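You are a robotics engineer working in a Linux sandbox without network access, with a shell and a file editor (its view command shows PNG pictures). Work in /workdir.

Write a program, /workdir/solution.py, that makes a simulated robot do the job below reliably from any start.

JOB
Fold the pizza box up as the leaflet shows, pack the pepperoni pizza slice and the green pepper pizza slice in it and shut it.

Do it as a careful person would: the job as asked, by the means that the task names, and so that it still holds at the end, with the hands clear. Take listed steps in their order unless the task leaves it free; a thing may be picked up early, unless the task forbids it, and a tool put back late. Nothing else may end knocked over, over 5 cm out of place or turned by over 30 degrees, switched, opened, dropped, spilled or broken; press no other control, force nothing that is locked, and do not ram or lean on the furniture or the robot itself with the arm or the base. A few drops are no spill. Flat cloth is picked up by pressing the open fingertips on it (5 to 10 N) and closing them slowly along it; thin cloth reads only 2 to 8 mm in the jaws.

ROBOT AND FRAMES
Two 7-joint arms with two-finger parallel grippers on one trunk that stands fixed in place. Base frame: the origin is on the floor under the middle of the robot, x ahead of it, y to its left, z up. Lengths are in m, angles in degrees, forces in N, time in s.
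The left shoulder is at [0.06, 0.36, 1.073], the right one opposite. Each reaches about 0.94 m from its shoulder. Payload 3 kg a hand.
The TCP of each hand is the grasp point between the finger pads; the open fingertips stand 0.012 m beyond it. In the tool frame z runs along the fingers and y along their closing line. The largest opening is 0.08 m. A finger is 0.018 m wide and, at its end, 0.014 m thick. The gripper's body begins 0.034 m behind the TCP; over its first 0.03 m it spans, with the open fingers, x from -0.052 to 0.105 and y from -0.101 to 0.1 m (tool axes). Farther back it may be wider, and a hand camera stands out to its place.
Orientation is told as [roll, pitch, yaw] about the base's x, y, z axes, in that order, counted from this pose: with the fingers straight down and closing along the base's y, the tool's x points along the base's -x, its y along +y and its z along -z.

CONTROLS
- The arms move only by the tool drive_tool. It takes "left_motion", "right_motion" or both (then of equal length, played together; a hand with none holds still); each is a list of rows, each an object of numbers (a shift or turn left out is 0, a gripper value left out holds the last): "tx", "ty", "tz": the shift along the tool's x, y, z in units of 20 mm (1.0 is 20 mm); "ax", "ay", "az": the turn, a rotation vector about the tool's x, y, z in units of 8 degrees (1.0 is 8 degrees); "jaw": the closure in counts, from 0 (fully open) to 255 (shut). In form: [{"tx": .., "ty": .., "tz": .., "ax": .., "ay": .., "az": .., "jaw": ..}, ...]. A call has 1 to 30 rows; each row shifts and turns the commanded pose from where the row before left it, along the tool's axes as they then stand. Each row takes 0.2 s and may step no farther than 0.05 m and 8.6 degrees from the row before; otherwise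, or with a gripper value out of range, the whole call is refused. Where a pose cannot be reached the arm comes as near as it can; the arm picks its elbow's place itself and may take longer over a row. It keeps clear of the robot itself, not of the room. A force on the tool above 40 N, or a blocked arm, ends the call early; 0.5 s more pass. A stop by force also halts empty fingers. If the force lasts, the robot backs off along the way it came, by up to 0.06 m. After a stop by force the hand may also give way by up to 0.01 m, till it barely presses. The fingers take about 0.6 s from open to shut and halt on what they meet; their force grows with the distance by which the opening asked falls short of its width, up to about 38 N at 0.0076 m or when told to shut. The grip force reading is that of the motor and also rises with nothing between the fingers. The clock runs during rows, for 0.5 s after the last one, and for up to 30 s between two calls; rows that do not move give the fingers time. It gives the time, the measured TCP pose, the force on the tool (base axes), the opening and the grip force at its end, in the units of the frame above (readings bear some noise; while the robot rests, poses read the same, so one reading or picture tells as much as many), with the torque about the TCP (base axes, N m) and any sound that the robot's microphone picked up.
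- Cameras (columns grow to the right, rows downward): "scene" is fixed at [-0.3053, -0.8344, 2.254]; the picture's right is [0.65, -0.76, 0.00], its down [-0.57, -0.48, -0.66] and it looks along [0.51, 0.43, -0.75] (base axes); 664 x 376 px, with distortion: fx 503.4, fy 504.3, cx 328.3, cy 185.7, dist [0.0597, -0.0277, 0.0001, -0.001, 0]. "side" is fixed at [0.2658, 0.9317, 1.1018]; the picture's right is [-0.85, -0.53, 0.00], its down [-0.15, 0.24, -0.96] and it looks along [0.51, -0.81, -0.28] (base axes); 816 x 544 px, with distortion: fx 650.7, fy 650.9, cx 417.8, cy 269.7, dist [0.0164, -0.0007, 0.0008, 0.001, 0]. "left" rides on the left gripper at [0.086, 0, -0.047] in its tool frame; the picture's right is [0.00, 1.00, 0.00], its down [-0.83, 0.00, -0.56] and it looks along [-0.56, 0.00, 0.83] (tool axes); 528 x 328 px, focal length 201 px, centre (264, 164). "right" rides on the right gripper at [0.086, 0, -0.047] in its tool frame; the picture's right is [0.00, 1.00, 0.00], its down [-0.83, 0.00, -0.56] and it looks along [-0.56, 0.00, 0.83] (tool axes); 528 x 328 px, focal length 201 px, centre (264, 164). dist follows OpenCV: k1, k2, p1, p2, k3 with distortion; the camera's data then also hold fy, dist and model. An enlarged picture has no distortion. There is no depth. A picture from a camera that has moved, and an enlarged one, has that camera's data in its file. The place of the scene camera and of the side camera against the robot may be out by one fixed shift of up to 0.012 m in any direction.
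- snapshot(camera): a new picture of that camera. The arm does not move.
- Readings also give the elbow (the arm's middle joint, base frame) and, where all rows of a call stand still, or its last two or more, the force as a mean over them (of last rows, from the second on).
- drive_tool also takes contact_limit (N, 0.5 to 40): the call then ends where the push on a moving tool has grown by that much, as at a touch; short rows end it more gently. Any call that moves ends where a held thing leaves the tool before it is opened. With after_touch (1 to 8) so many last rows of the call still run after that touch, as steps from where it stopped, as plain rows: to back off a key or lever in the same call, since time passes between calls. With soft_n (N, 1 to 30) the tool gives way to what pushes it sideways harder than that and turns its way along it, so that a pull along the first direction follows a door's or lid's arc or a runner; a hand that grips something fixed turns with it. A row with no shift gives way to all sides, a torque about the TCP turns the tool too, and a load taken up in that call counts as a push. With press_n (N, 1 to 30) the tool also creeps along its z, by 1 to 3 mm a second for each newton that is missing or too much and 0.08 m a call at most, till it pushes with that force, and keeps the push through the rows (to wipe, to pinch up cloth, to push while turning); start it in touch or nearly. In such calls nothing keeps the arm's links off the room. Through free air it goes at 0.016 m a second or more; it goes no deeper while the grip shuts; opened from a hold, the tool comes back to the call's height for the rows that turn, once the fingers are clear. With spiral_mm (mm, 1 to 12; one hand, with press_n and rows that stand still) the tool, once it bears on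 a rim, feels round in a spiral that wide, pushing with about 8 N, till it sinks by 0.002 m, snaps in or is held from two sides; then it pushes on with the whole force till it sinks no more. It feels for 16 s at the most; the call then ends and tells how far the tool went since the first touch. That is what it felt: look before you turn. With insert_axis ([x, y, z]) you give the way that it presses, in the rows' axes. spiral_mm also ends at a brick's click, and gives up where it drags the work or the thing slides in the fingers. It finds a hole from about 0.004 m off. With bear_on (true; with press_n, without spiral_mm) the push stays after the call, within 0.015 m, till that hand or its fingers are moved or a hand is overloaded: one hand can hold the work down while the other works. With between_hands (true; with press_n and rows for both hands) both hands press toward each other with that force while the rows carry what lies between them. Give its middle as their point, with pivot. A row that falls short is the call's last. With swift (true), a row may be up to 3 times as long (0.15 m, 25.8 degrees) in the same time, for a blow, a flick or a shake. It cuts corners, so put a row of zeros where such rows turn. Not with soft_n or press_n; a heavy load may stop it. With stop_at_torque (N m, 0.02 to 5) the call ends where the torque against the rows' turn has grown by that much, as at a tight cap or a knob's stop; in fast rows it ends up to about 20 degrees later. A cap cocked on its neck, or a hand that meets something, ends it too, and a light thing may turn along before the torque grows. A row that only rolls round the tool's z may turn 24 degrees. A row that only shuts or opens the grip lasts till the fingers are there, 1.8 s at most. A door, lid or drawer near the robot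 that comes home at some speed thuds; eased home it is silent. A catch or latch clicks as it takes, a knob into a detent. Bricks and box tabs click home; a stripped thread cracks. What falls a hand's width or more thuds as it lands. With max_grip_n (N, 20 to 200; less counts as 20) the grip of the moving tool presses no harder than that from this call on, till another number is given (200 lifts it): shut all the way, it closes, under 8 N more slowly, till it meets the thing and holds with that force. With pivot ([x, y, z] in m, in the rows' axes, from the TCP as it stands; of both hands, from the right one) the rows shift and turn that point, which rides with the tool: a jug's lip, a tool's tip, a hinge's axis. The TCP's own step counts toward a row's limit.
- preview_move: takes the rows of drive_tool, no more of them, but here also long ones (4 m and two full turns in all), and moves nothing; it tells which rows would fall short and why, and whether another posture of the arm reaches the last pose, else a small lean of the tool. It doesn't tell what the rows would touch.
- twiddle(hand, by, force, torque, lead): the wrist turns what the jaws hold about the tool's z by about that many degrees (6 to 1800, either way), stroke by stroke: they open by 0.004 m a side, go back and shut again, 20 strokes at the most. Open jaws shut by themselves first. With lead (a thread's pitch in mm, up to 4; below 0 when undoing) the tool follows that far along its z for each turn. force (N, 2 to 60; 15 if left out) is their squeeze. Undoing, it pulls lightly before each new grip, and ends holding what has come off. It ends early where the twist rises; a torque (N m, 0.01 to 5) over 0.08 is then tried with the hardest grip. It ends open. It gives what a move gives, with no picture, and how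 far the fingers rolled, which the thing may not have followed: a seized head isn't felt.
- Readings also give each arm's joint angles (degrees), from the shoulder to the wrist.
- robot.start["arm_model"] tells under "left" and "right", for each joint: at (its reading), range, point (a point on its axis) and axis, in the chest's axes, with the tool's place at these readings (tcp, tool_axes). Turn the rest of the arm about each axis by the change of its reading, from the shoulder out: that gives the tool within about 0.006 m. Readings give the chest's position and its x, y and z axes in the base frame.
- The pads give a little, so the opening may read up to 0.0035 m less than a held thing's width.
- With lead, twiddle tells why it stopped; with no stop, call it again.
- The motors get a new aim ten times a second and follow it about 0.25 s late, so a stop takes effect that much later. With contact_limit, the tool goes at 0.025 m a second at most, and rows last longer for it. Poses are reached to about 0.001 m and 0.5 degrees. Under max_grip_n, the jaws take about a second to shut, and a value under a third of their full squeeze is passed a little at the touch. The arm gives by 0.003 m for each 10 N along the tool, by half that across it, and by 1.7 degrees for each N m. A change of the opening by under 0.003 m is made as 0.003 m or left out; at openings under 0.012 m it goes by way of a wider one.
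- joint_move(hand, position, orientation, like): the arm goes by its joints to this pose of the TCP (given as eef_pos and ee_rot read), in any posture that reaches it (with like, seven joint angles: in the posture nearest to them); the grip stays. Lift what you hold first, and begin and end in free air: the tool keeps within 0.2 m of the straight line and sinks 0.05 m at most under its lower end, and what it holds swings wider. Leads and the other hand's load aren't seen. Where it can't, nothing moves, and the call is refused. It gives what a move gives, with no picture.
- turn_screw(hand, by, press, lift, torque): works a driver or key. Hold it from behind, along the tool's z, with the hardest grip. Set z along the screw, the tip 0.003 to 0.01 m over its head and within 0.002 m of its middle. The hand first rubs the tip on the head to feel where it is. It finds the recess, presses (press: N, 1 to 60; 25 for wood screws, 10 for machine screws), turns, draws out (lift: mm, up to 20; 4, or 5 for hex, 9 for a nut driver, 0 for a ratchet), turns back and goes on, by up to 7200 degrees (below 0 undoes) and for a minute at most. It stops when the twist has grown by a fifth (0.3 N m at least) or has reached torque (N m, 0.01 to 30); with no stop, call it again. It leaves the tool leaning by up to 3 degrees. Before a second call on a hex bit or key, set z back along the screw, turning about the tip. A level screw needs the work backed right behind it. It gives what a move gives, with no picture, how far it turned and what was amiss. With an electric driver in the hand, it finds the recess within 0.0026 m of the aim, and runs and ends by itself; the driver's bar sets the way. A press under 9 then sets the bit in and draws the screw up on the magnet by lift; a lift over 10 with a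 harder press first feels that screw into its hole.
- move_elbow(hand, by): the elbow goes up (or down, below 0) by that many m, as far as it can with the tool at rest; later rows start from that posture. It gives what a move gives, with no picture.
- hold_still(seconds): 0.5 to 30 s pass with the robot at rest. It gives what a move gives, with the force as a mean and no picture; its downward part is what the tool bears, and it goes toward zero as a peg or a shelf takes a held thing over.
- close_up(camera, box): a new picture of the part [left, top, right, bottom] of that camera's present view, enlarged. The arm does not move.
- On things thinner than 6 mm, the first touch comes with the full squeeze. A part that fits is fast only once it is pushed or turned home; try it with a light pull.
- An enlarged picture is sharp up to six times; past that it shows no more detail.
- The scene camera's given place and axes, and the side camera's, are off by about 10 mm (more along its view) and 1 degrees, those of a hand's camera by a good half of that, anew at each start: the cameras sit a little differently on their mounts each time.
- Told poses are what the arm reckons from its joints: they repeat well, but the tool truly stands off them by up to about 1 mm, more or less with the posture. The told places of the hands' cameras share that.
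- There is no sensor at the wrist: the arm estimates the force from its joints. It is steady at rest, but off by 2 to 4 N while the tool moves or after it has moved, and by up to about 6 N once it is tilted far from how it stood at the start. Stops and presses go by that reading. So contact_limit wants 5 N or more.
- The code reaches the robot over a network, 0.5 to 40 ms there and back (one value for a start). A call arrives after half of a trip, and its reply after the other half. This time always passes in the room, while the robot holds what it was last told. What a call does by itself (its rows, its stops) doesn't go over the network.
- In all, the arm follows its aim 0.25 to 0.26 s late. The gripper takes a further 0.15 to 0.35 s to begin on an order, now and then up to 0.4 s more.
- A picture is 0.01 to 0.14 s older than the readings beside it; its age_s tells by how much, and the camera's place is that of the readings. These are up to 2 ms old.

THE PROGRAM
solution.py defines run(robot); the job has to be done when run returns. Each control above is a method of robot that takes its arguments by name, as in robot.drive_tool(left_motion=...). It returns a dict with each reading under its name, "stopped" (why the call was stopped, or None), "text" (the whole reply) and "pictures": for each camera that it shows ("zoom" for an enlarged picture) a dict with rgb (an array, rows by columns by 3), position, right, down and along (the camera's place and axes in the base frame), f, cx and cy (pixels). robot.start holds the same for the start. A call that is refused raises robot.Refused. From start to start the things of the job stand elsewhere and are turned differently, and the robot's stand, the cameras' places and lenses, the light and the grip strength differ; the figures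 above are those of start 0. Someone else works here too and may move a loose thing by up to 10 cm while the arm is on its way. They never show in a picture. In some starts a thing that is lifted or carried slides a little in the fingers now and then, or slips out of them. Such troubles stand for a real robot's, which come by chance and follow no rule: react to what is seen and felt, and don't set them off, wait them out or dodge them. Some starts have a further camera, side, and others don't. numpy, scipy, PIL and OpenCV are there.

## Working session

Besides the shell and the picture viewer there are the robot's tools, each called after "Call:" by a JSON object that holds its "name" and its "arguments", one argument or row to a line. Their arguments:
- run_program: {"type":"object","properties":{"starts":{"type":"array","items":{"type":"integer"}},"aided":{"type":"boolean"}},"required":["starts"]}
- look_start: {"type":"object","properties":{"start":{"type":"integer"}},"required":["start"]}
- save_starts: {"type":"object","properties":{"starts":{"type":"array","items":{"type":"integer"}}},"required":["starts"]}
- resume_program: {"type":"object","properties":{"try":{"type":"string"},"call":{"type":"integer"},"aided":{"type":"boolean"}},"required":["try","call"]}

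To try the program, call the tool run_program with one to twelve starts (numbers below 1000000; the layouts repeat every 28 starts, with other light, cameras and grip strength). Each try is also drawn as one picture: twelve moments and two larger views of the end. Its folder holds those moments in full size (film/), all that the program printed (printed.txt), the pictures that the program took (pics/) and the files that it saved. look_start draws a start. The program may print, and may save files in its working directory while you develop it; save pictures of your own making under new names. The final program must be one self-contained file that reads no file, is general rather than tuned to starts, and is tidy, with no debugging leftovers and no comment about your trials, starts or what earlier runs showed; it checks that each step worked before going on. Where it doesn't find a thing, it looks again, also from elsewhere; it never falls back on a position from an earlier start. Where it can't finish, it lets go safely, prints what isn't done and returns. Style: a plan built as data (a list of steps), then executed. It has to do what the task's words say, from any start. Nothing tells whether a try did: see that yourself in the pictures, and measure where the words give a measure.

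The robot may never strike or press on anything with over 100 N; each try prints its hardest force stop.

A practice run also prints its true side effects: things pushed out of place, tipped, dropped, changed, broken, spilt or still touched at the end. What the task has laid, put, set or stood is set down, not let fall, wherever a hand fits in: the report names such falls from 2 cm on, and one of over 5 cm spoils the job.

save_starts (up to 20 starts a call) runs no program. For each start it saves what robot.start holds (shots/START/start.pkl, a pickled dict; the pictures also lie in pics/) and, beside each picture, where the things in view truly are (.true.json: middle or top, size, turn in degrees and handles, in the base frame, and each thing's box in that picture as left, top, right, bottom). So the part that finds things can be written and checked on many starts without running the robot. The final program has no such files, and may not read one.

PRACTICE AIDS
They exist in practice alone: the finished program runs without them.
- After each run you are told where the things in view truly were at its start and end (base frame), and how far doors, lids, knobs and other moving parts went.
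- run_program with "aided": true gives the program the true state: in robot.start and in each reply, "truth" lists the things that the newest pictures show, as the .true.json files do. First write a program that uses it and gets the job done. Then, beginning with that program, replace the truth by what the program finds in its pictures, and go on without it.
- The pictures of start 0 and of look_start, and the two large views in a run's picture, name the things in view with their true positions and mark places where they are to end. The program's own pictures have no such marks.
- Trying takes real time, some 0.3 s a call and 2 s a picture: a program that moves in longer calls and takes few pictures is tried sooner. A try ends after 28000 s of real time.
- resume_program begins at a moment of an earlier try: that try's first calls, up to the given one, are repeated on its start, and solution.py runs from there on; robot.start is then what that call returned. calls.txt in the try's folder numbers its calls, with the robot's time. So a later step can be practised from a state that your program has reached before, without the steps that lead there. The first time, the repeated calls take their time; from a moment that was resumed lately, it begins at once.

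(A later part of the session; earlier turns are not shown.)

Call:
{"name": "run_program", "arguments": {
  "starts": [1008,1010,1012,1014,1016,1019,1021,1023,1025,1027],
  "aided": true
}}

```text
start 1008: the program ran to its end; ended at 1220 s after 644 calls; force stops 1, the hardest at 40 N; side effects: none; picture: runs/129_start1008/film.png
truly, at the start (base frame, m): pizza box middle [0.713, 0.284, 0.741], turned -180.0 degrees; pepperoni pizza slice middle [0.77, -0.177, 0.761], turned 80.0 degrees; pizza box inside top [0.713, 0.282, 0.743], turned -180.0 degrees; green pepper pizza slice middle [0.614, -0.141, 0.761], turned 75.0 degrees; pizza box right side middle [0.598, 0.284, 0.741], turned to 0.0 degrees (shut 90.0, open 0.0); pizza box right back ear middle [0.598, 0.164, 0.741], turned to 0.0 degrees (shut 90.0, open 0.0); pizza box right front ear middle [0.597, 0.406, 0.741], turned to -0.0 degrees (shut 90.0, open 0.0); serving board middle [0.692, -0.159, 0.746], turned 77.0 degrees; pizza box right lid wing middle [0.608, 0.044, 0.741], turned to 0.0 degrees (shut 90.0, open 0.0); pizza box back wall middle [0.713, 0.163, 0.741], turned to -0.0 degrees (shut 90.0, open 0.0); pizza box front wall middle [0.713, 0.405, 0.741], turned to -0.0 degrees (shut 90.0, open 0.0); pizza box lid flap middle [0.714, -0.063, 0.741], turned to 0.0 degrees (shut 90.0, open 0.0); pizza box wall top middle [0.713, 0.432, 0.741], turned to -0.0 degrees (shut 90.0, open 0.0); pizza box inner wall middle [0.713, 0.459, 0.741], turned to 0.0 degrees (shut 90.0, open 0.0); pizza box lid middle [0.714, 0.048, 0.741], turned to 0.0 degrees (shut 90.0, open 0.0); pizza box left side middle [0.829, 0.284, 0.741], turned to 0.0 degrees (shut 90.0, open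 0.0)
truly, at the end (base frame, m): pizza box middle [0.629, 0.092, 0.741], turned 85.0 degrees; pepperoni pizza slice middle [0.66, 0.091, 0.752], turned 175.0 degrees; pizza box inside top [0.627, 0.092, 0.743], turned 85.0 degrees; green pepper pizza slice middle [0.583, 0.09, 0.752], turned 175.0 degrees; pizza box wall top middle [0.722, 0.085, 0.79], turned to 80.9 degrees (shut 90.0, open 0.0); pizza box left side middle [0.621, 0.001, 0.766], turned to 90.0 degrees (shut 90.0, open 0.0); pizza box right side middle [0.636, 0.183, 0.766], turned to 89.9 degrees (shut 90.0, open 0.0); pizza box inner wall middle [0.718, 0.085, 0.767], turned to 98.2 degrees (shut 90.0, open 0.0); pizza box front wall middle [0.725, 0.084, 0.766], turned to 89.5 degrees (shut 90.0, open 0.0); pizza box left back ear middle [0.528, 0.035, 0.765], turned to 85.3 degrees (shut 90.0, open 0.0); pizza box right back ear middle [0.539, 0.164, 0.765], turned to 85.2 degrees (shut 90.0, open 0.0); pizza box back wall middle [0.512, 0.101, 0.755], turned to 33.6 degrees (shut 90.0, open 0.0); pizza box right front ear middle [0.727, 0.147, 0.766], turned to 89.6 degrees (shut 90.0, open 0.0); pizza box left front ear middle [0.717, 0.022, 0.766], turned to 89.6 degrees (shut 90.0, open 0.0); pizza box lid middle [0.415, 0.109, 0.817], turned to -1.3 degrees (shut 90.0, open 0.0); pizza box left lid wing middle [0.413, 0.011, 0.832], turned to 57.3 degrees (shut 90.0, open 0.0)
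truly, parts that move: pizza box right side turns from 90 (shut) to 0 (open) degrees: 0 at the start, 0 to 137.2 on the way, 89.9 at the end; pizza box right back ear turns from 90 (shut) to 0 (open) degrees: 0 at the start, -5.4 to 142.1 on the way, 85.2 at the end; pizza box right front ear turns from 90 (shut) to 0 (open) degrees: -0 at the start, -5.5 to 146.7 on the way, 89.6 at the end; pizza box right lid wing turns from 90 (shut) to 0 (open) degrees: 0 at the start, -0.2 to 98.7 on the way, 57.1 at the end; pizza box back wall turns from 90 (shut) to 0 (open) degrees: -0 at the start, -0.2 to 89.3 on the way, 33.6 at the end; pizza box front wall turns from 90 (shut) to 0 (open) degrees: -0 at the start, -0.1 to 90.8 on the way, 89.5 at the end; pizza box lid flap turns from 90 (shut) to 0 (open) degrees: 0 at the start, -0.3 to 112.6 on the way, 65.6 at the end; pizza box wall top turns from 90 (shut) to 0 (open) degrees: -0 at the start, -0 to 96.6 on the way, 80.9 at the end

start 1010: the program ran to its end; ended at 1198 s after 635 calls; force stops 0; side effects: none; picture: runs/129_start1010/film.png
truly, at the start (base frame, m): pizza box middle [0.731, 0.214, 0.741], turned -8.0 degrees; pepperoni pizza slice middle [0.679, -0.252, 0.761], turned -72.0 degrees; pizza box inside top [0.732, 0.215, 0.743], turned -8.0 degrees; green pepper pizza slice middle [0.833, -0.209, 0.761], turned -77.0 degrees; pizza box left side middle [0.617, 0.229, 0.741], turned to 0.0 degrees (shut 90.0, open 0.0); serving board middle [0.756, -0.231, 0.746], turned -75.0 degrees; pizza box left front ear middle [0.6, 0.108, 0.741], turned to -0.0 degrees (shut 90.0, open 0.0); pizza box left back ear middle [0.633, 0.348, 0.741], turned to 0.0 degrees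 (shut 90.0, open 0.0); pizza box inner wall middle [0.708, 0.04, 0.741], turned to 0.0 degrees (shut 90.0, open 0.0); pizza box front wall middle [0.715, 0.094, 0.741], turned to -0.0 degrees (shut 90.0, open 0.0); pizza box wall top middle [0.712, 0.067, 0.741], turned to -0.0 degrees (shut 90.0, open 0.0); pizza box back wall middle [0.747, 0.333, 0.741], turned to -0.0 degrees (shut 90.0, open 0.0); pizza box left lid wing middle [0.658, 0.465, 0.741], turned to 0.0 degrees (shut 90.0, open 0.0)
truly, at the end (base frame, m): pizza box middle [0.649, 0.058, 0.741], turned 85.0 degrees; pepperoni pizza slice middle [0.604, 0.059, 0.752], turned -5.0 degrees; pizza box inside top [0.647, 0.058, 0.743], turned 85.0 degrees; green pepper pizza slice middle [0.679, 0.056, 0.752], turned -5.0 degrees; pizza box wall top middle [0.742, 0.051, 0.79], turned to 80.5 degrees (shut 90.0, open 0.0); pizza box right side middle [0.656, 0.15, 0.766], turned to 89.7 degrees (shut 90.0, open 0.0); pizza box left side middle [0.641, -0.033, 0.766], turned to 89.9 degrees (shut 90.0, open 0.0); pizza box inner wall middle [0.738, 0.051, 0.767], turned to 98.5 degrees (shut 90.0, open 0.0); pizza box right back ear middle [0.558, 0.13, 0.766], turned to 84.8 degrees (shut 90.0, open 0.0); pizza box front wall middle [0.745, 0.05, 0.766], turned to 89.5 degrees (shut 90.0, open 0.0); pizza box left back ear middle [0.548, 0.002, 0.766], turned to 85.1 degrees (shut 90.0, open 0.0); pizza box back wall middle [0.532, 0.068, 0.755], turned to 33.3 degrees (shut 90.0, open 0.0); pizza box right front ear middle [0.747, 0.113, 0.766], turned to 89.6 degrees (shut 90.0, open 0.0); pizza box left front ear middle [0.737, -0.011, 0.766], turned to 89.6 degrees (shut 90.0, open 0.0); pizza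 box lid middle [0.435, 0.076, 0.817], turned to -1.2 degrees (shut 90.0, open 0.0); pizza box right lid wing middle [0.448, 0.172, 0.832], turned to 57.3 degrees (shut 90.0, open 0.0)
truly, parts that move: pizza box left side turns from 90 (shut) to 0 (open) degrees: 0 at the start, 0 to 140.4 on the way, 89.9 at the end; pizza box left front ear turns from 90 (shut) to 0 (open) degrees: -0 at the start, -12.4 to 146.8 on the way, 89.6 at the end; pizza box left back ear turns from 90 (shut) to 0 (open) degrees: 0 at the start, -12.3 to 143.9 on the way, 85.1 at the end; pizza box inner wall turns from 90 (shut) to 0 (open) degrees: 0 at the start, 0 to 109.9 on the way, 98.5 at the end; pizza box front wall turns from 90 (shut) to 0 (open) degrees: -0 at the start, -0.1 to 90.7 on the way, 89.5 at the end; pizza box wall top turns from 90 (shut) to 0 (open) degrees: -0 at the start, -0 to 96.8 on the way, 80.5 at the end; pizza box back wall turns from 90 (shut) to 0 (open) degrees: -0 at the start, -0.3 to 90.5 on the way, 33.3 at the end; pizza box left lid wing turns from 90 (shut) to 0 (open) degrees: 0 at the start, -0.1 to 99.1 on the way, 57.4 at the end

start 1012: the program ran to its end; ended at 1311 s after 634 calls; force stops 0; side effects: green pepper pizza slice was let fall 4 cm into its place; picture: runs/129_start1012/film.png
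truly, at the start (base frame, m): pizza box middle [0.681, 0.253, 0.741], turned 29.0 degrees; pepperoni pizza slice middle [0.693, -0.055, 0.761], turned -88.0 degrees; pizza box inside top [0.68, 0.255, 0.743], turned 29.0 degrees; green pepper pizza slice middle [0.853, -0.057, 0.761], turned -93.0 degrees; pizza box left back ear middle [0.521, 0.302, 0.741], turned to 0.0 degrees (shut 90.0, open 0.0); pizza box left lid wing middle [0.471, 0.41, 0.741], turned to 0.0 degrees (shut 90.0, open 0.0); serving board middle [0.773, -0.056, 0.746], turned -91.0 degrees; pizza box back wall middle [0.622, 0.359, 0.741], turned to -0.0 degrees (shut 90.0, open 0.0); pizza box lid middle [0.565, 0.459, 0.741], turned to 0.0 degrees (shut 90.0, open 0.0); pizza box left side middle [0.58, 0.197, 0.741], turned to 0.0 degrees (shut 90.0, open 0.0); pizza box lid flap middle [0.511, 0.556, 0.741], turned to 0.0 degrees (shut 90.0, open 0.0); pizza box left front ear middle [0.64, 0.09, 0.741], turned to -0.0 degrees (shut 90.0, open 0.0); pizza box right lid wing middle [0.656, 0.514, 0.741], turned to 0.0 degrees (shut 90.0, open 0.0); pizza box right back ear middle [0.723, 0.415, 0.741], turned to 0.0 degrees (shut 90.0, open 0.0); pizza box inner wall middle [0.767, 0.101, 0.741], turned to 0.0 degrees (shut 90.0, open 0.0); pizza box wall top middle [0.754, 0.124, 0.741], turned to -0.0 degrees (shut 90.0, open 0.0)
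truly, at the end (base frame, m): pizza box middle [0.58, 0.142, 0.741], turned 83.0 degrees; pepperoni pizza slice middle [0.537, 0.146, 0.752], turned -7.0 degrees; pizza box inside top [0.578, 0.142, 0.743], turned 83.0 degrees; green pepper pizza slice middle [0.642, -0.041, 0.761], turned -33.0 degrees; serving board middle [0.773, -0.056, 0.746], turned -91.0 degrees; pizza box left front ear middle [0.665, 0.069, 0.766], turned to 89.6 degrees (shut 90.0, open 0.0); pizza box wall top middle [0.673, 0.13, 0.79], turned to 79.8 degrees (shut 90.0, open 0.0); pizza box front wall middle [0.676, 0.13, 0.766], turned to 89.5 degrees (shut 90.0, open 0.0); pizza box inner wall middle [0.669, 0.131, 0.767], turned to 99.2 degrees (shut 90.0, open 0.0); pizza box left side middle [0.569, 0.051, 0.766], turned to 89.9 degrees (shut 90.0, open 0.0); pizza box right lid wing middle [0.385, 0.263, 0.832], turned to 57.3 degrees (shut 90.0, open 0.0); pizza box right front ear middle [0.68, 0.192, 0.766], turned to 89.6 degrees (shut 90.0, open 0.0); pizza box lid flap middle [0.293, 0.176, 0.885], turned to 65.2 degrees (shut 90.0, open 0.0); pizza box left back ear middle [0.478, 0.089, 0.765], turned to 85.3 degrees (shut 90.0, open 0.0); pizza box right side middle [0.591, 0.232, 0.766], turned to 90.0 degrees (shut 90.0, open 0.0); pizza box lid middle [0.368, 0.167, 0.817], turned to -2.2 degrees (shut 90.0, open 0.0)
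truly, parts that move: pizza box left back ear turns from 90 (shut) to 0 (open) degrees: 0 at the start, -21.2 to 142 on the way, 85.3 at the end; pizza box left lid wing turns from 90 (shut) to 0 (open) degrees: 0 at the start, -0.2 to 98.7 on the way, 57.2 at the end; pizza box back wall turns from 90 (shut) to 0 (open) degrees: -0 at the start, -0.3 to 90.5 on the way, 34.2 at the end; pizza box lid turns from 90 (shut) to 0 (open) degrees: 0 at the start, -2.3 to 2.6 on the way, -2.2 at the end; pizza box left side turns from 90 (shut) to 0 (open) degrees: 0 at the start, 0 to 144.4 on the way, 89.9 at the end; pizza box lid flap turns from 90 (shut) to 0 (open) degrees: 0 at the start, -0.2 to 111.7 on the way, 65.2 at the end; pizza box left front ear turns from 90 (shut) to 0 (open) degrees: -0 at the start, -21.1 to 147.4 on the way, 89.6 at the end; pizza box right lid wing turns from 90 (shut) to 0 (open) degrees: 0 at the start, 0 to 99.3 on the way, 57.3 at the end

start 1014: the program ran to its end; ended at 1184 s after 609 calls; force stops 0; side effects: none; picture: runs/129_start1014/film.png
truly, at the start (base frame, m): pizza box middle [0.691, 0.119, 0.741], turned 36.0 degrees; pepperoni pizza slice middle [0.704, -0.26, 0.761], turned -46.0 degrees; pizza box inside top [0.69, 0.121, 0.743], turned 36.0 degrees; green pepper pizza slice middle [0.825, -0.156, 0.761], turned -51.0 degrees; pizza box back wall middle [0.619, 0.217, 0.741], turned to -0.0 degrees (shut 90.0, open 0.0); pizza box lid middle [0.551, 0.31, 0.741], turned to -0.0 degrees (shut 90.0, open 0.0); serving board middle [0.764, -0.208, 0.746], turned -49.0 degrees; pizza box left back ear middle [0.526, 0.148, 0.741], turned to 0.0 degrees (shut 90.0, open 0.0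); pizza box left lid wing middle [0.464, 0.25, 0.741], turned to 0.0 degrees (shut 90.0, open 0.0); pizza box right back ear middle [0.713, 0.285, 0.741], turned to 0.0 degrees (shut 90.0, open 0.0); pizza box right lid wing middle [0.635, 0.375, 0.741], turned to 0.0 degrees (shut 90.0, open 0.0); pizza box left front ear middle [0.669, -0.048, 0.741], turned to -0.0 degrees (shut 90.0, open 0.0); pizza box left side middle [0.597, 0.051, 0.741], turned to 0.0 degrees (shut 90.0, open 0.0); pizza box lid flap middle [0.486, 0.4, 0.741], turned to 0.0 degrees (shut 90.0, open 0.0); pizza box right side middle [0.784, 0.188, 0.741], turned to 0.0 degrees (shut 90.0, open 0.0); pizza box front wall middle [0.762, 0.022, 0.741], turned to -0.0 degrees (shut 90.0, open 0.0)
truly, at the end (base frame, m): pizza box middle [0.63, 0.091, 0.741], turned 86.0 degrees; pepperoni pizza slice middle [0.585, 0.097, 0.752], turned -4.0 degrees; pizza box inside top [0.629, 0.091, 0.743], turned 86.0 degrees; green pepper pizza slice middle [0.662, 0.089, 0.752], turned -4.0 degrees; pizza box wall top middle [0.724, 0.085, 0.79], turned to 80.4 degrees (shut 90.0, open 0.0); pizza box right side middle [0.637, 0.183, 0.766], turned to 90.0 degrees (shut 90.0, open 0.0); pizza box left side middle [0.624, 0.0, 0.766], turned to 90.1 degrees (shut 90.0, open 0.0); pizza box inner wall middle [0.72, 0.085, 0.767], turned to 98.6 degrees (shut 90.0, open 0.0); pizza box front wall middle [0.727, 0.085, 0.766], turned to 89.5 degrees (shut 90.0, open 0.0); pizza box right back ear middle [0.54, 0.162, 0.765], turned to 85.4 degrees (shut 90.0, open 0.0); pizza box left back ear middle [0.531, 0.033, 0.765], turned to 85.5 degrees (shut 90.0, open 0.0); pizza box back wall middle [0.514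, 0.099, 0.755], turned to 34.1 degrees (shut 90.0, open 0.0); pizza box right front ear middle [0.728, 0.147, 0.766], turned to 89.6 degrees (shut 90.0, open 0.0); pizza box left front ear middle [0.719, 0.023, 0.765], turned to 89.6 degrees (shut 90.0, open 0.0); pizza box lid middle [0.418, 0.106, 0.818], turned to -1.2 degrees (shut 90.0, open 0.0); pizza box right lid wing middle [0.43, 0.202, 0.833], turned to 57.6 degrees (shut 90.0, open 0.0)
truly, parts that move: pizza box back wall turns from 90 (shut) to 0 (open) degrees: -0 at the start, -0.2 to 90.5 on the way, 34.1 at the end; pizza box lid turns from 90 (shut) to 0 (open) degrees: -0 at the start, -1.7 to 4.4 on the way, -1.2 at the end; pizza box left back ear turns from 90 (shut) to 0 (open) degrees: 0 at the start, -14.4 to 143.3 on the way, 85.5 at the end; pizza box left lid wing turns from 90 (shut) to 0 (open) degrees: 0 at the start, 0 to 99.5 on the way, 57.7 at the end; pizza box right back ear turns from 90 (shut) to 0 (open) degrees: 0 at the start, -10.2 to 144.6 on the way, 85.4 at the end; pizza box right lid wing turns from 90 (shut) to 0 (open) degrees: 0 at the start, 0 to 99.4 on the way, 57.6 at the end; pizza box left front ear turns from 90 (shut) to 0 (open) degrees: -0 at the start, -14.4 to 144.9 on the way, 89.6 at the end; pizza box left side turns from 90 (shut) to 0 (open) degrees: 0 at the start, 0 to 141.4 on the way, 90.1 at the end

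start 1016: the program ran to its end; ended at 1294 s after 706 calls; force stops 0; side effects: none; picture: runs/129_start1016/film.png
truly, at the start (base frame, m): pizza box middle [0.691, 0.179, 0.741], turned -9.0 degrees; pepperoni pizza slice middle [0.84, -0.3, 0.761], turned 88.0 degrees; pizza box inside top [0.691, 0.18, 0.743], turned -9.0 degrees; green pepper pizza slice middle [0.681, -0.286, 0.761], turned 83.0 degrees; pizza box left side middle [0.577, 0.197, 0.741], turned to 0.0 degrees (shut 90.0, open 0.0); pizza box left back ear middle [0.597, 0.316, 0.741], turned to 0.0 degrees (shut 90.0, open 0.0); pizza box left front ear middle [0.557, 0.077, 0.741], turned to -0.0 degrees (shut 90.0, open 0.0); pizza box front wall middle [0.671, 0.059, 0.741], turned to -0.0 degrees (shut 90.0, open 0.0); pizza box back wall middle [0.711, 0.298, 0.741], turned to -0.0 degrees (shut 90.0, open 0.0); pizza box wall top middle [0.667, 0.032, 0.741], turned to -0.0 degrees (shut 90.0, open 0.0); pizza box inner wall middle [0.662, 0.006, 0.741], turned to 0.0 degrees (shut 90.0, open 0.0); pizza box right side middle [0.805, 0.16, 0.741], turned to 0.0 degrees (shut 90.0, open 0.0); pizza box left lid wing middle [0.626, 0.432, 0.741], turned to 0.0 degrees (shut 90.0, open 0.0); pizza box right back ear middle [0.825, 0.278, 0.741], turned to 0.0 degrees (shut 90.0, open 0.0); pizza box right front ear middle [0.785, 0.039, 0.741], turned to -0.0 degrees (shut 90.0, open 0.0); pizza box lid middle [0.73, 0.412, 0.741], turned to 0.0 degrees (shut 90.0, open 0.0)
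truly, at the end (base frame, m): pizza box middle [0.652, 0.042, 0.741], turned 87.0 degrees; pepperoni pizza slice middle [0.683, 0.039, 0.752], turned 177.0 degrees; pizza box inside top [0.65, 0.042, 0.743], turned 87.0 degrees; green pepper pizza slice middle [0.607, 0.044, 0.752], turned 177.0 degrees; pizza box wall top middle [0.745, 0.037, 0.79], turned to 79.8 degrees (shut 90.0, open 0.0); pizza box left side middle [0.647, -0.05, 0.766], turned to 89.8 degrees (shut 90.0, open 0.0); pizza box right side middle [0.657, 0.133, 0.766], turned to 89.9 degrees (shut 90.0, open 0.0); pizza box inner wall middle [0.741, 0.037, 0.767], turned to 99.2 degrees (shut 90.0, open 0.0); pizza box front wall middle [0.749, 0.037, 0.766], turned to 89.5 degrees (shut 90.0, open 0.0); pizza box left back ear middle [0.553, -0.018, 0.766], turned to 84.9 degrees (shut 90.0, open 0.0); pizza box right back ear middle [0.56, 0.111, 0.766], turned to 85.0 degrees (shut 90.0, open 0.0); pizza box left front ear middle [0.742, -0.026, 0.766], turned to 89.6 degrees (shut 90.0, open 0.0); pizza box back wall middle [0.535, 0.048, 0.755], turned to 32.9 degrees (shut 90.0, open 0.0); pizza box right front ear middle [0.748, 0.099, 0.766], turned to 89.6 degrees (shut 90.0, open 0.0); pizza box lid middle [0.438, 0.053, 0.816], turned to -0.8 degrees (shut 90.0, open 0.0); pizza box left lid wing middle [0.438, -0.045, 0.831], turned to 57.4 degrees (shut 90.0, open 0.0)
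truly, parts that move: pizza box left side turns from 90 (shut) to 0 (open) degrees: 0 at the start, 0 to 137.4 on the way, 89.8 at the end; pizza box left back ear turns from 90 (shut) to 0 (open) degrees: 0 at the start, -6 to 143.6 on the way, 84.9 at the end; pizza box left front ear turns from 90 (shut) to 0 (open) degrees: -0 at the start, -6.1 to 148.2 on the way, 89.6 at the end; pizza box front wall turns from 90 (shut) to 0 (open) degrees: -0 at the start, -0.1 to 90.8 on the way, 89.5 at the end; pizza box back wall turns from 90 (shut) to 0 (open) degrees: -0 at the start, -0.3 to 90.5 on the way, 32.9 at the end; pizza box wall top turns from 90 (shut) to 0 (open) degrees: -0 at the start, -0 to 93.5 on the way, 79.8 at the end; pizza box inner wall turns from 90 (shut) to 0 (open) degrees: 0 at the start, 0 to 113.5 on the way, 99.2 at the end; pizza box right side turns from 90 (shut) to 0 (open) degrees: 0 at the start, 0 to 139.7 on the way, 89.9 at the end

start 1019: the program ran to its end; ended at 1270 s after 681 calls; force stops 0; side effects: none; picture: runs/129_start1019/film.png
truly, at the start (base frame, m): pizza box middle [0.692, 0.393, 0.741], turned 8.0 degrees; pepperoni pizza slice middle [0.841, -0.092, 0.761], turned 151.0 degrees; pizza box inside top [0.692, 0.395, 0.743], turned 8.0 degrees; green pepper pizza slice middle [0.756, -0.227, 0.761], turned 146.0 degrees; pizza box left side middle [0.578, 0.377, 0.741], turned to 0.0 degrees (shut 90.0, open 0.0); pizza box left back ear middle [0.561, 0.496, 0.741], turned to 0.0 degrees (shut 90.0, open 0.0); pizza box back wall middle [0.675, 0.513, 0.741], turned to -0.0 degrees (shut 90.0, open 0.0); pizza box left front ear middle [0.595, 0.256, 0.741], turned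 to -0.0 degrees (shut 90.0, open 0.0); pizza box left lid wing middle [0.554, 0.615, 0.741], turned to 0.0 degrees (shut 90.0, open 0.0); pizza box front wall middle [0.709, 0.273, 0.741], turned to -0.0 degrees (shut 90.0, open 0.0); pizza box lid middle [0.659, 0.627, 0.741], turned to 0.0 degrees (shut 90.0, open 0.0); pizza box wall top middle [0.713, 0.246, 0.741], turned to -0.0 degrees (shut 90.0, open 0.0); pizza box right side middle [0.807, 0.409, 0.741], turned to 0.0 degrees (shut 90.0, open 0.0); pizza box right back ear middle [0.79, 0.528, 0.741], turned to 0.0 degrees (shut 90.0, open 0.0); pizza box inner wall middle [0.717, 0.22, 0.741], turned to 0.0 degrees (shut 90.0, open 0.0)
truly, at the end (base frame, m): pizza box middle [0.652, 0.043, 0.741], turned 88.0 degrees; pepperoni pizza slice middle [0.683, 0.041, 0.752], turned 177.0 degrees; pizza box inside top [0.65, 0.043, 0.743], turned 88.0 degrees; green pepper pizza slice middle [0.606, 0.046, 0.752], turned 177.0 degrees; pizza box wall top middle [0.745, 0.039, 0.79], turned to 79.0 degrees (shut 90.0, open 0.0); pizza box left side middle [0.648, -0.049, 0.766], turned to 90.1 degrees (shut 90.0, open 0.0); pizza box right side middle [0.656, 0.134, 0.766], turned to 89.9 degrees (shut 90.0, open 0.0); pizza box inner wall middle [0.741, 0.039, 0.767], turned to 99.9 degrees (shut 90.0, open 0.0); pizza box front wall middle [0.748, 0.039, 0.766], turned to 89.5 degrees (shut 90.0, open 0.0); pizza box left back ear middle [0.554, -0.018, 0.765], turned to 85.7 degrees (shut 90.0, open 0.0); pizza box right back ear middle [0.559, 0.112, 0.766], turned to 85.3 degrees (shut 90.0, open 0.0); pizza box back wall middle [0.535, 0.048, 0.755], turned to 35.3 degrees (shut 90.0, open 0.0); pizza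 box left front ear middle [0.742, -0.023, 0.765], turned to 89.6 degrees (shut 90.0, open 0.0); pizza box right front ear middle [0.748, 0.101, 0.766], turned to 89.6 degrees (shut 90.0, open 0.0); pizza box lid middle [0.439, 0.052, 0.819], turned to -2.4 degrees (shut 90.0, open 0.0); pizza box left lid wing middle [0.441, -0.045, 0.834], turned to 57.3 degrees (shut 90.0, open 0.0)
truly, parts that move: pizza box left side turns from 90 (shut) to 0 (open) degrees: 0 at the start, 0 to 137.6 on the way, 90.1 at the end; pizza box left back ear turns from 90 (shut) to 0 (open) degrees: 0 at the start, -6.3 to 143.2 on the way, 85.7 at the end; pizza box back wall turns from 90 (shut) to 0 (open) degrees: -0 at the start, -0.3 to 90.5 on the way, 35.3 at the end; pizza box left front ear turns from 90 (shut) to 0 (open) degrees: -0 at the start, -6.3 to 145.9 on the way, 89.6 at the end; pizza box left lid wing turns from 90 (shut) to 0 (open) degrees: 0 at the start, 0 to 99 on the way, 57.3 at the end; pizza box front wall turns from 90 (shut) to 0 (open) degrees: -0 at the start, -0 to 90.7 on the way, 89.5 at the end; pizza box lid turns from 90 (shut) to 0 (open) degrees: 0 at the start, -2.7 to 4.8 on the way, -2.4 at the end; pizza box wall top turns from 90 (shut) to 0 (open) degrees: -0 at the start, -0 to 81.1 on the way, 79 at the end

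start 1021: the program ran to its end; ended at 1327 s after 744 calls; force stops 0; side effects: pepperoni slice was dropped, not set down; pepperoni pizza slice was let fall 7 cm into its place; picture: runs/129_start1021/film.png
truly, at the start (base frame, m): pizza box middle [0.649, 0.226, 0.741], turned 24.0 degrees; pepperoni pizza slice middle [0.865, -0.125, 0.761], turned 123.0 degrees; pizza box inside top [0.649, 0.228, 0.743], turned 24.0 degrees; green pepper pizza slice middle [0.726, -0.205, 0.761], turned 118.0 degrees; pizza box back wall middle [0.6, 0.336, 0.741], turned to -0.0 degrees (shut 90.0, open 0.0); pizza box right side middle [0.755, 0.273, 0.741], turned to 0.0 degrees (shut 90.0, open 0.0); pizza box right back ear middle [0.706, 0.383, 0.741], turned to 0.0 degrees (shut 90.0, open 0.0); pizza box left side middle [0.544, 0.179, 0.741], turned to 0.0 degrees (shut 90.0, open 0.0); pizza box left back ear middle [0.495, 0.289, 0.741], turned to 0.0 degrees (shut 90.0, open 0.0); pizza box front wall middle [0.698, 0.116, 0.741], turned to -0.0 degrees (shut 90.0, open 0.0); pizza box lid middle [0.553, 0.442, 0.741], turned to 0.0 degrees (shut 90.0, open 0.0); pizza box right lid wing middle [0.649, 0.488, 0.741], turned to 0.0 degrees (shut 90.0, open 0.0); pizza box wall top middle [0.709, 0.091, 0.741], turned to -0.0 degrees (shut 90.0, open 0.0); pizza box right front ear middle [0.805, 0.161, 0.741], turned to -0.0 degrees (shut 90.0, open 0.0); pizza box left lid wing middle [0.455, 0.402, 0.741], turned to 0.0 degrees (shut 90.0, open 0.0); pizza box left front ear middle [0.593, 0.067, 0.741], turned to -0.0 degrees (shut 90.0, open 0.0)
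truly, at the end (base frame, m): pizza box middle [0.63, 0.09, 0.741], turned 86.0 degrees; pepperoni pizza slice middle [0.704, -0.117, 0.759], turned 142.0 degrees; pizza box inside top [0.628, 0.09, 0.743], turned 86.0 degrees; green pepper pizza slice middle [0.584, 0.091, 0.752], turned 176.0 degrees; pizza box right lid wing middle [0.431, 0.202, 0.834], turned to 57.5 degrees (shut 90.0, open 0.0); pizza box lid flap middle [0.344, 0.112, 0.888], turned to 65.9 degrees (shut 90.0, open 0.0)
truly, parts that move: pizza box back wall turns from 90 (shut) to 0 (open) degrees: -0 at the start, -0.3 to 90.5 on the way, 34.2 at the end; pizza box right side turns from 90 (shut) to 0 (open) degrees: 0 at the start, 0 to 139.8 on the way, 90 at the end; pizza box right back ear turns from 90 (shut) to 0 (open) degrees: 0 at the start, -10.9 to 142.5 on the way, 85.4 at the end; pizza box left side turns from 90 (shut) to 0 (open) degrees: 0 at the start, 0 to 139.2 on the way, 90 at the end; pizza box left back ear turns from 90 (shut) to 0 (open) degrees: 0 at the start, -9.8 to 144 on the way, 85.4 at the end; pizza box front wall turns from 90 (shut) to 0 (open) degrees: -0 at the start, -0.1 to 90.7 on the way, 89.5 at the end; pizza box lid turns from 90 (shut) to 0 (open) degrees: 0 at the start, -1.5 to 6.4 on the way, -1.1 at the end; pizza box right lid wing turns from 90 (shut) to 0 (open) degrees: 0 at the start, -0.2 to 99.3 on the way, 57.5 at the end

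start 1023: the program ran to its end; ended at 1131 s after 525 calls; force stops 0; side effects: green pepper pizza slice was let fall 4 cm into its place; picture: runs/129_start1023/film.png
truly, at the start (base frame, m): pizza box middle [0.615, 0.069, 0.741], turned -13.0 degrees; pepperoni pizza slice middle [0.801, -0.428, 0.761], turned 32.0 degrees; pizza box inside top [0.616, 0.071, 0.743], turned -13.0 degrees; green pepper pizza slice middle [0.723, -0.288, 0.761], turned 27.0 degrees; pizza box left front ear middle [0.476, -0.024, 0.741], turned to -0.0 degrees (shut 90.0, open 0.0); pizza box left side middle [0.503, 0.095, 0.741], turned to 0.0 degrees (shut 90.0, open 0.0); pizza box left back ear middle [0.53, 0.212, 0.741], turned to 0.0 degrees (shut 90.0, open 0.0); pizza box front wall middle [0.589, -0.048, 0.741], turned to -0.0 degrees (shut 90.0, open 0.0); pizza box wall top middle [0.582, -0.075, 0.741], turned to -0.0 degrees (shut 90.0, open 0.0); pizza box inner wall middle [0.576, -0.101, 0.741], turned to 0.0 degrees (shut 90.0, open 0.0); pizza box back wall middle [0.642, 0.187, 0.741], turned to -0.0 degrees (shut 90.0, open 0.0)
truly, at the end (base frame, m): pizza box middle [0.629, 0.092, 0.741], turned 86.0 degrees; pepperoni pizza slice middle [0.801, -0.428, 0.761], turned 32.0 degrees; pizza box inside top [0.627, 0.092, 0.743], turned 86.0 degrees; green pepper pizza slice middle [0.58, 0.036, 0.783], turned -4.0 degrees; pizza box right lid wing middle [0.43, 0.203, 0.834], turned to 57.1 degrees (shut 90.0, open 0.0); pizza box right side middle [0.636, 0.183, 0.766], turned to 89.9 degrees (shut 90.0, open 0.0); pizza box right back ear middle [0.538, 0.163, 0.765], turned to 85.4 degrees (shut 90.0, open 0.0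); pizza box wall top middle [0.722, 0.085, 0.79], turned to 80.3 degrees (shut 90.0, open 0.0); pizza box right front ear middle [0.727, 0.147, 0.766], turned to 89.6 degrees (shut 90.0, open 0.0); pizza box lid middle [0.417, 0.107, 0.819], turned to -1.6 degrees (shut 90.0, open 0.0); pizza box back wall middle [0.513, 0.1, 0.755], turned to 34.7 degrees (shut 90.0, open 0.0); pizza box inner wall middle [0.718, 0.085, 0.767], turned to 98.8 degrees (shut 90.0, open 0.0); pizza box front wall middle [0.726, 0.085, 0.766], turned to 89.5 degrees (shut 90.0, open 0.0); pizza box lid flap middle [0.343, 0.112, 0.888], turned to 65.8 degrees (shut 90.0, open 0.0); pizza box left back ear middle [0.529, 0.034, 0.765], turned to 85.6 degrees (shut 90.0, open 0.0); pizza box left side middle [0.622, 0.0, 0.766], turned to 90.1 degrees (shut 90.0, open 0.0)
truly, parts that move: pizza box left front ear turns from 90 (shut) to 0 (open) degrees: -0 at the start, -7.9 to 146 on the way, 89.6 at the end; pizza box left side turns from 90 (shut) to 0 (open) degrees: 0 at the start, 0 to 138.3 on the way, 90.1 at the end; pizza box left back ear turns from 90 (shut) to 0 (open) degrees: 0 at the start, -7.8 to 143.6 on the way, 85.6 at the end; pizza box front wall turns from 90 (shut) to 0 (open) degrees: -0 at the start, -0.1 to 90.8 on the way, 89.5 at the end; pizza box wall top turns from 90 (shut) to 0 (open) degrees: -0 at the start, -0 to 95.4 on the way, 80.3 at the end; pizza box inner wall turns from 90 (shut) to 0 (open) degrees: 0 at the start, 0 to 115.9 on the way, 98.8 at the end; pizza box back wall turns from 90 (shut) to 0 (open) degrees: -0 at the start, -0.3 to 90.5 on the way, 34.7 at the end; pizza box left lid wing turns from 90 (shut) to 0 (open) degrees: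 0 at the start, -0.2 to 99.1 on the way, 57.4 at the end

start 1025: the program ran to its end; ended at 1174 s after 614 calls; force stops 0; side effects: none; picture: runs/129_start1025/film.png
truly, at the start (base frame, m): pizza box middle [0.635, 0.232, 0.741], turned 22.0 degrees; pepperoni pizza slice middle [0.685, -0.181, 0.761], turned -30.0 degrees; pizza box inside top [0.634, 0.233, 0.743], turned 22.0 degrees; green pepper pizza slice middle [0.773, -0.047, 0.761], turned -35.0 degrees; pizza box back wall middle [0.59, 0.344, 0.741], turned to -0.0 degrees (shut 90.0, open 0.0); pizza box left back ear middle [0.483, 0.301, 0.741], turned to 0.0 degrees (shut 90.0, open 0.0); pizza box right back ear middle [0.698, 0.386, 0.741], turned to 0.0 degrees (shut 90.0, open 0.0); pizza box lid middle [0.547, 0.451, 0.741], turned to 0.0 degrees (shut 90.0, open 0.0); pizza box left side middle [0.527, 0.189, 0.741], turned to 0.0 degrees (shut 90.0, open 0.0); pizza box left lid wing middle [0.448, 0.415, 0.741], turned to 0.0 degrees (shut 90.0, open 0.0); pizza box right side middle [0.742, 0.275, 0.741], turned to 0.0 degrees (shut 90.0, open 0.0); pizza box right lid wing middle [0.644, 0.493, 0.741], turned to 0.0 degrees (shut 90.0, open 0.0); pizza box front wall middle [0.68, 0.12, 0.741], turned to -0.0 degrees (shut 90.0, open 0.0); pizza box lid flap middle [0.506, 0.554, 0.741], turned to 0.0 degrees (shut 90.0, open 0.0); pizza box left front ear middle [0.573, 0.075, 0.741], turned to -0.0 degrees (shut 90.0, open 0.0); pizza box wall top middle [0.69, 0.094, 0.741], turned to -0.0 degrees (shut 90.0, open 0.0)
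truly, at the end (base frame, m): pizza box middle [0.62, 0.102, 0.741], turned 86.0 degrees; pepperoni pizza slice middle [0.574, 0.11, 0.752], turned -4.0 degrees; pizza box inside top [0.618, 0.102, 0.743], turned 86.0 degrees; green pepper pizza slice middle [0.651, 0.098, 0.752], turned -4.0 degrees; pizza box wall top middle [0.713, 0.095, 0.79], turned to 80.0 degrees (shut 90.0, open 0.0); pizza box left side middle [0.613, 0.011, 0.766], turned to 89.8 degrees (shut 90.0, open 0.0); pizza box right side middle [0.627, 0.194, 0.766], turned to 89.9 degrees (shut 90.0, open 0.0); pizza box inner wall middle [0.709, 0.096, 0.767], turned to 99.0 degrees (shut 90.0, open 0.0); pizza box front wall middle [0.716, 0.095, 0.766], turned to 89.5 degrees (shut 90.0, open 0.0); pizza box left back ear middle [0.52, 0.045, 0.766], turned to 85.2 degrees (shut 90.0, open 0.0); pizza box right back ear middle [0.529, 0.174, 0.766], turned to 85.2 degrees (shut 90.0, open 0.0); pizza box left front ear middle [0.708, 0.033, 0.766], turned to 89.6 degrees (shut 90.0, open 0.0); pizza box back wall middle [0.503, 0.111, 0.755], turned to 34.4 degrees (shut 90.0, open 0.0); pizza box right front ear middle [0.717, 0.157, 0.766], turned to 89.6 degrees (shut 90.0, open 0.0); pizza box lid middle [0.407, 0.118, 0.818], turned to -1.5 degrees (shut 90.0, open 0.0); pizza box left lid wing middle [0.406, 0.021, 0.833], turned to 57.4 degrees (shut 90.0, open 0.0)
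truly, parts that move: pizza box back wall turns from 90 (shut) to 0 (open) degrees: -0 at the start, -0.4 to 90.5 on the way, 34.4 at the end; pizza box left back ear turns from 90 (shut) to 0 (open) degrees: 0 at the start, -14.5 to 142.2 on the way, 85.2 at the end; pizza box right back ear turns from 90 (shut) to 0 (open) degrees: 0 at the start, -12.7 to 141.2 on the way, 85.2 at the end; pizza box lid turns from 90 (shut) to 0 (open) degrees: 0 at the start, -1.5 to 4.1 on the way, -1.5 at the end; pizza box left side turns from 90 (shut) to 0 (open) degrees: 0 at the start, 0 to 141.5 on the way, 89.8 at the end; pizza box left lid wing turns from 90 (shut) to 0 (open) degrees: 0 at the start, 0 to 99.1 on the way, 57.4 at the end; pizza box right side turns from 90 (shut) to 0 (open) degrees: 0 at the start, 0 to 140.6 on the way, 89.9 at the end; pizza box right lid wing turns from 90 (shut) to 0 (open) degrees: 0 at the start, 0 to 99.2 on the way, 57.5 at the end

start 1027: the program ran to its end; ended at 1160 s after 517 calls; force stops 0; side effects: pepper slice was dropped, not set down; green pepper pizza slice was let fall 8 cm into its place; picture: runs/129_start1027/film.png
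truly, at the start (base frame, m): pizza box middle [0.687, 0.23, 0.741], turned -5.0 degrees; pepperoni pizza slice middle [0.906, -0.234, 0.761], turned 62.0 degrees; pizza box inside top [0.687, 0.232, 0.743], turned -5.0 degrees; green pepper pizza slice middle [0.77, -0.151, 0.761], turned 57.0 degrees; pizza box left back ear middle [0.583, 0.36, 0.741], turned to 0.0 degrees (shut 90.0, open 0.0); pizza box left side middle [0.572, 0.241, 0.741], turned to 0.0 degrees (shut 90.0, open 0.0); pizza box back wall middle [0.698, 0.351, 0.741], turned to -0.0 degrees (shut 90.0, open 0.0); pizza box left lid wing middle [0.603, 0.478, 0.741], turned to 0.0 degrees (shut 90.0, open 0.0); pizza box left front ear middle [0.561, 0.119, 0.741], turned to -0.0 degrees (shut 90.0, open 0.0); pizza box lid middle [0.708, 0.466, 0.741], turned to 0.0 degrees (shut 90.0, open 0.0); pizza box front wall middle [0.677, 0.11, 0.741], turned to -0.0 degrees (shut 90.0, open 0.0); pizza box right back ear middle [0.813, 0.34, 0.741], turned to 0.0 degrees (shut 90.0, open 0.0); pizza box right side middle [0.802, 0.22, 0.741], turned to 0.0 degrees (shut 90.0, open 0.0); pizza box wall top middle [0.674, 0.083, 0.741], turned to -0.0 degrees (shut 90.0, open 0.0); pizza box inner wall middle [0.672, 0.056, 0.741], turned to 0.0 degrees (shut 90.0, open 0.0); pizza box right lid wing middle [0.814, 0.46, 0.741], turned to 0.0 degrees (shut 90.0, open 0.0)
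truly, at the end (base frame, m): pizza box middle [0.65, 0.072, 0.741], turned 83.0 degrees; pepperoni pizza slice middle [0.906, -0.234, 0.761], turned 62.0 degrees; pizza box inside top [0.648, 0.072, 0.743], turned 83.0 degrees; green pepper pizza slice middle [0.593, -0.095, 0.749], turned 167.0 degrees; serving board middle [0.838, -0.192, 0.746], turned 59.0 degrees; pizza box left front ear middle [0.735, -0.002, 0.765], turned to 89.6 degrees (shut 90.0, open 0.0); pizza box wall top middle [0.743, 0.06, 0.79], turned to 80.0 degrees (shut 90.0, open 0.0); pizza box left side middle [0.638, -0.019, 0.766], turned to 90.2 degrees (shut 90.0, open 0.0); pizza box front wall middle [0.746, 0.06, 0.766], turned to 89.5 degrees (shut 90.0, open 0.0); pizza box inner wall middle [0.739, 0.061, 0.767], turned to 99.0 degrees (shut 90.0, open 0.0); pizza box right front ear middle [0.751, 0.122, 0.765], turned to 89.6 degrees (shut 90.0, open 0.0); pizza box left back ear middle [0.547, 0.02, 0.765], turned to 85.8 degrees (shut 90.0, open 0.0); pizza box right lid wing middle [0.456, 0.195, 0.833], turned to 57.2 degrees (shut 90.0, open 0.0); pizza box left lid wing middle [0.432, 0.002, 0.833], turned to 57.2 degrees (shut 90.0, open 0.0); pizza box right side middle [0.662, 0.163, 0.766], turned to 90.1 degrees (shut 90.0, open 0.0); pizza box back wall middle [0.534, 0.087, 0.755], turned to 34.6 degrees (shut 90.0, open 0.0)
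truly, parts that move: pizza box left back ear turns from 90 (shut) to 0 (open) degrees: 0 at the start, -11 to 142.9 on the way, 85.8 at the end; pizza box left side turns from 90 (shut) to 0 (open) degrees: 0 at the start, 0 to 139.8 on the way, 90.2 at the end; pizza box back wall turns from 90 (shut) to 0 (open) degrees: -0 at the start, -0.3 to 90.5 on the way, 34.6 at the end; pizza box left lid wing turns from 90 (shut) to 0 (open) degrees: 0 at the start, 0 to 98.7 on the way, 57.2 at the end; pizza box left front ear turns from 90 (shut) to 0 (open) degrees: -0 at the start, -11 to 145.7 on the way, 89.6 at the end; pizza box lid turns from 90 (shut) to 0 (open) degrees: 0 at the start, -2.3 to 4.2 on the way, -2.1 at the end; pizza box front wall turns from 90 (shut) to 0 (open) degrees: -0 at the start, -0.1 to 90.7 on the way, 89.5 at the end; pizza box right back ear turns from 90 (shut) to 0 (open) degrees: 0 at the start, -20.3 to 140.5 on the way, 85.7 at the end
```

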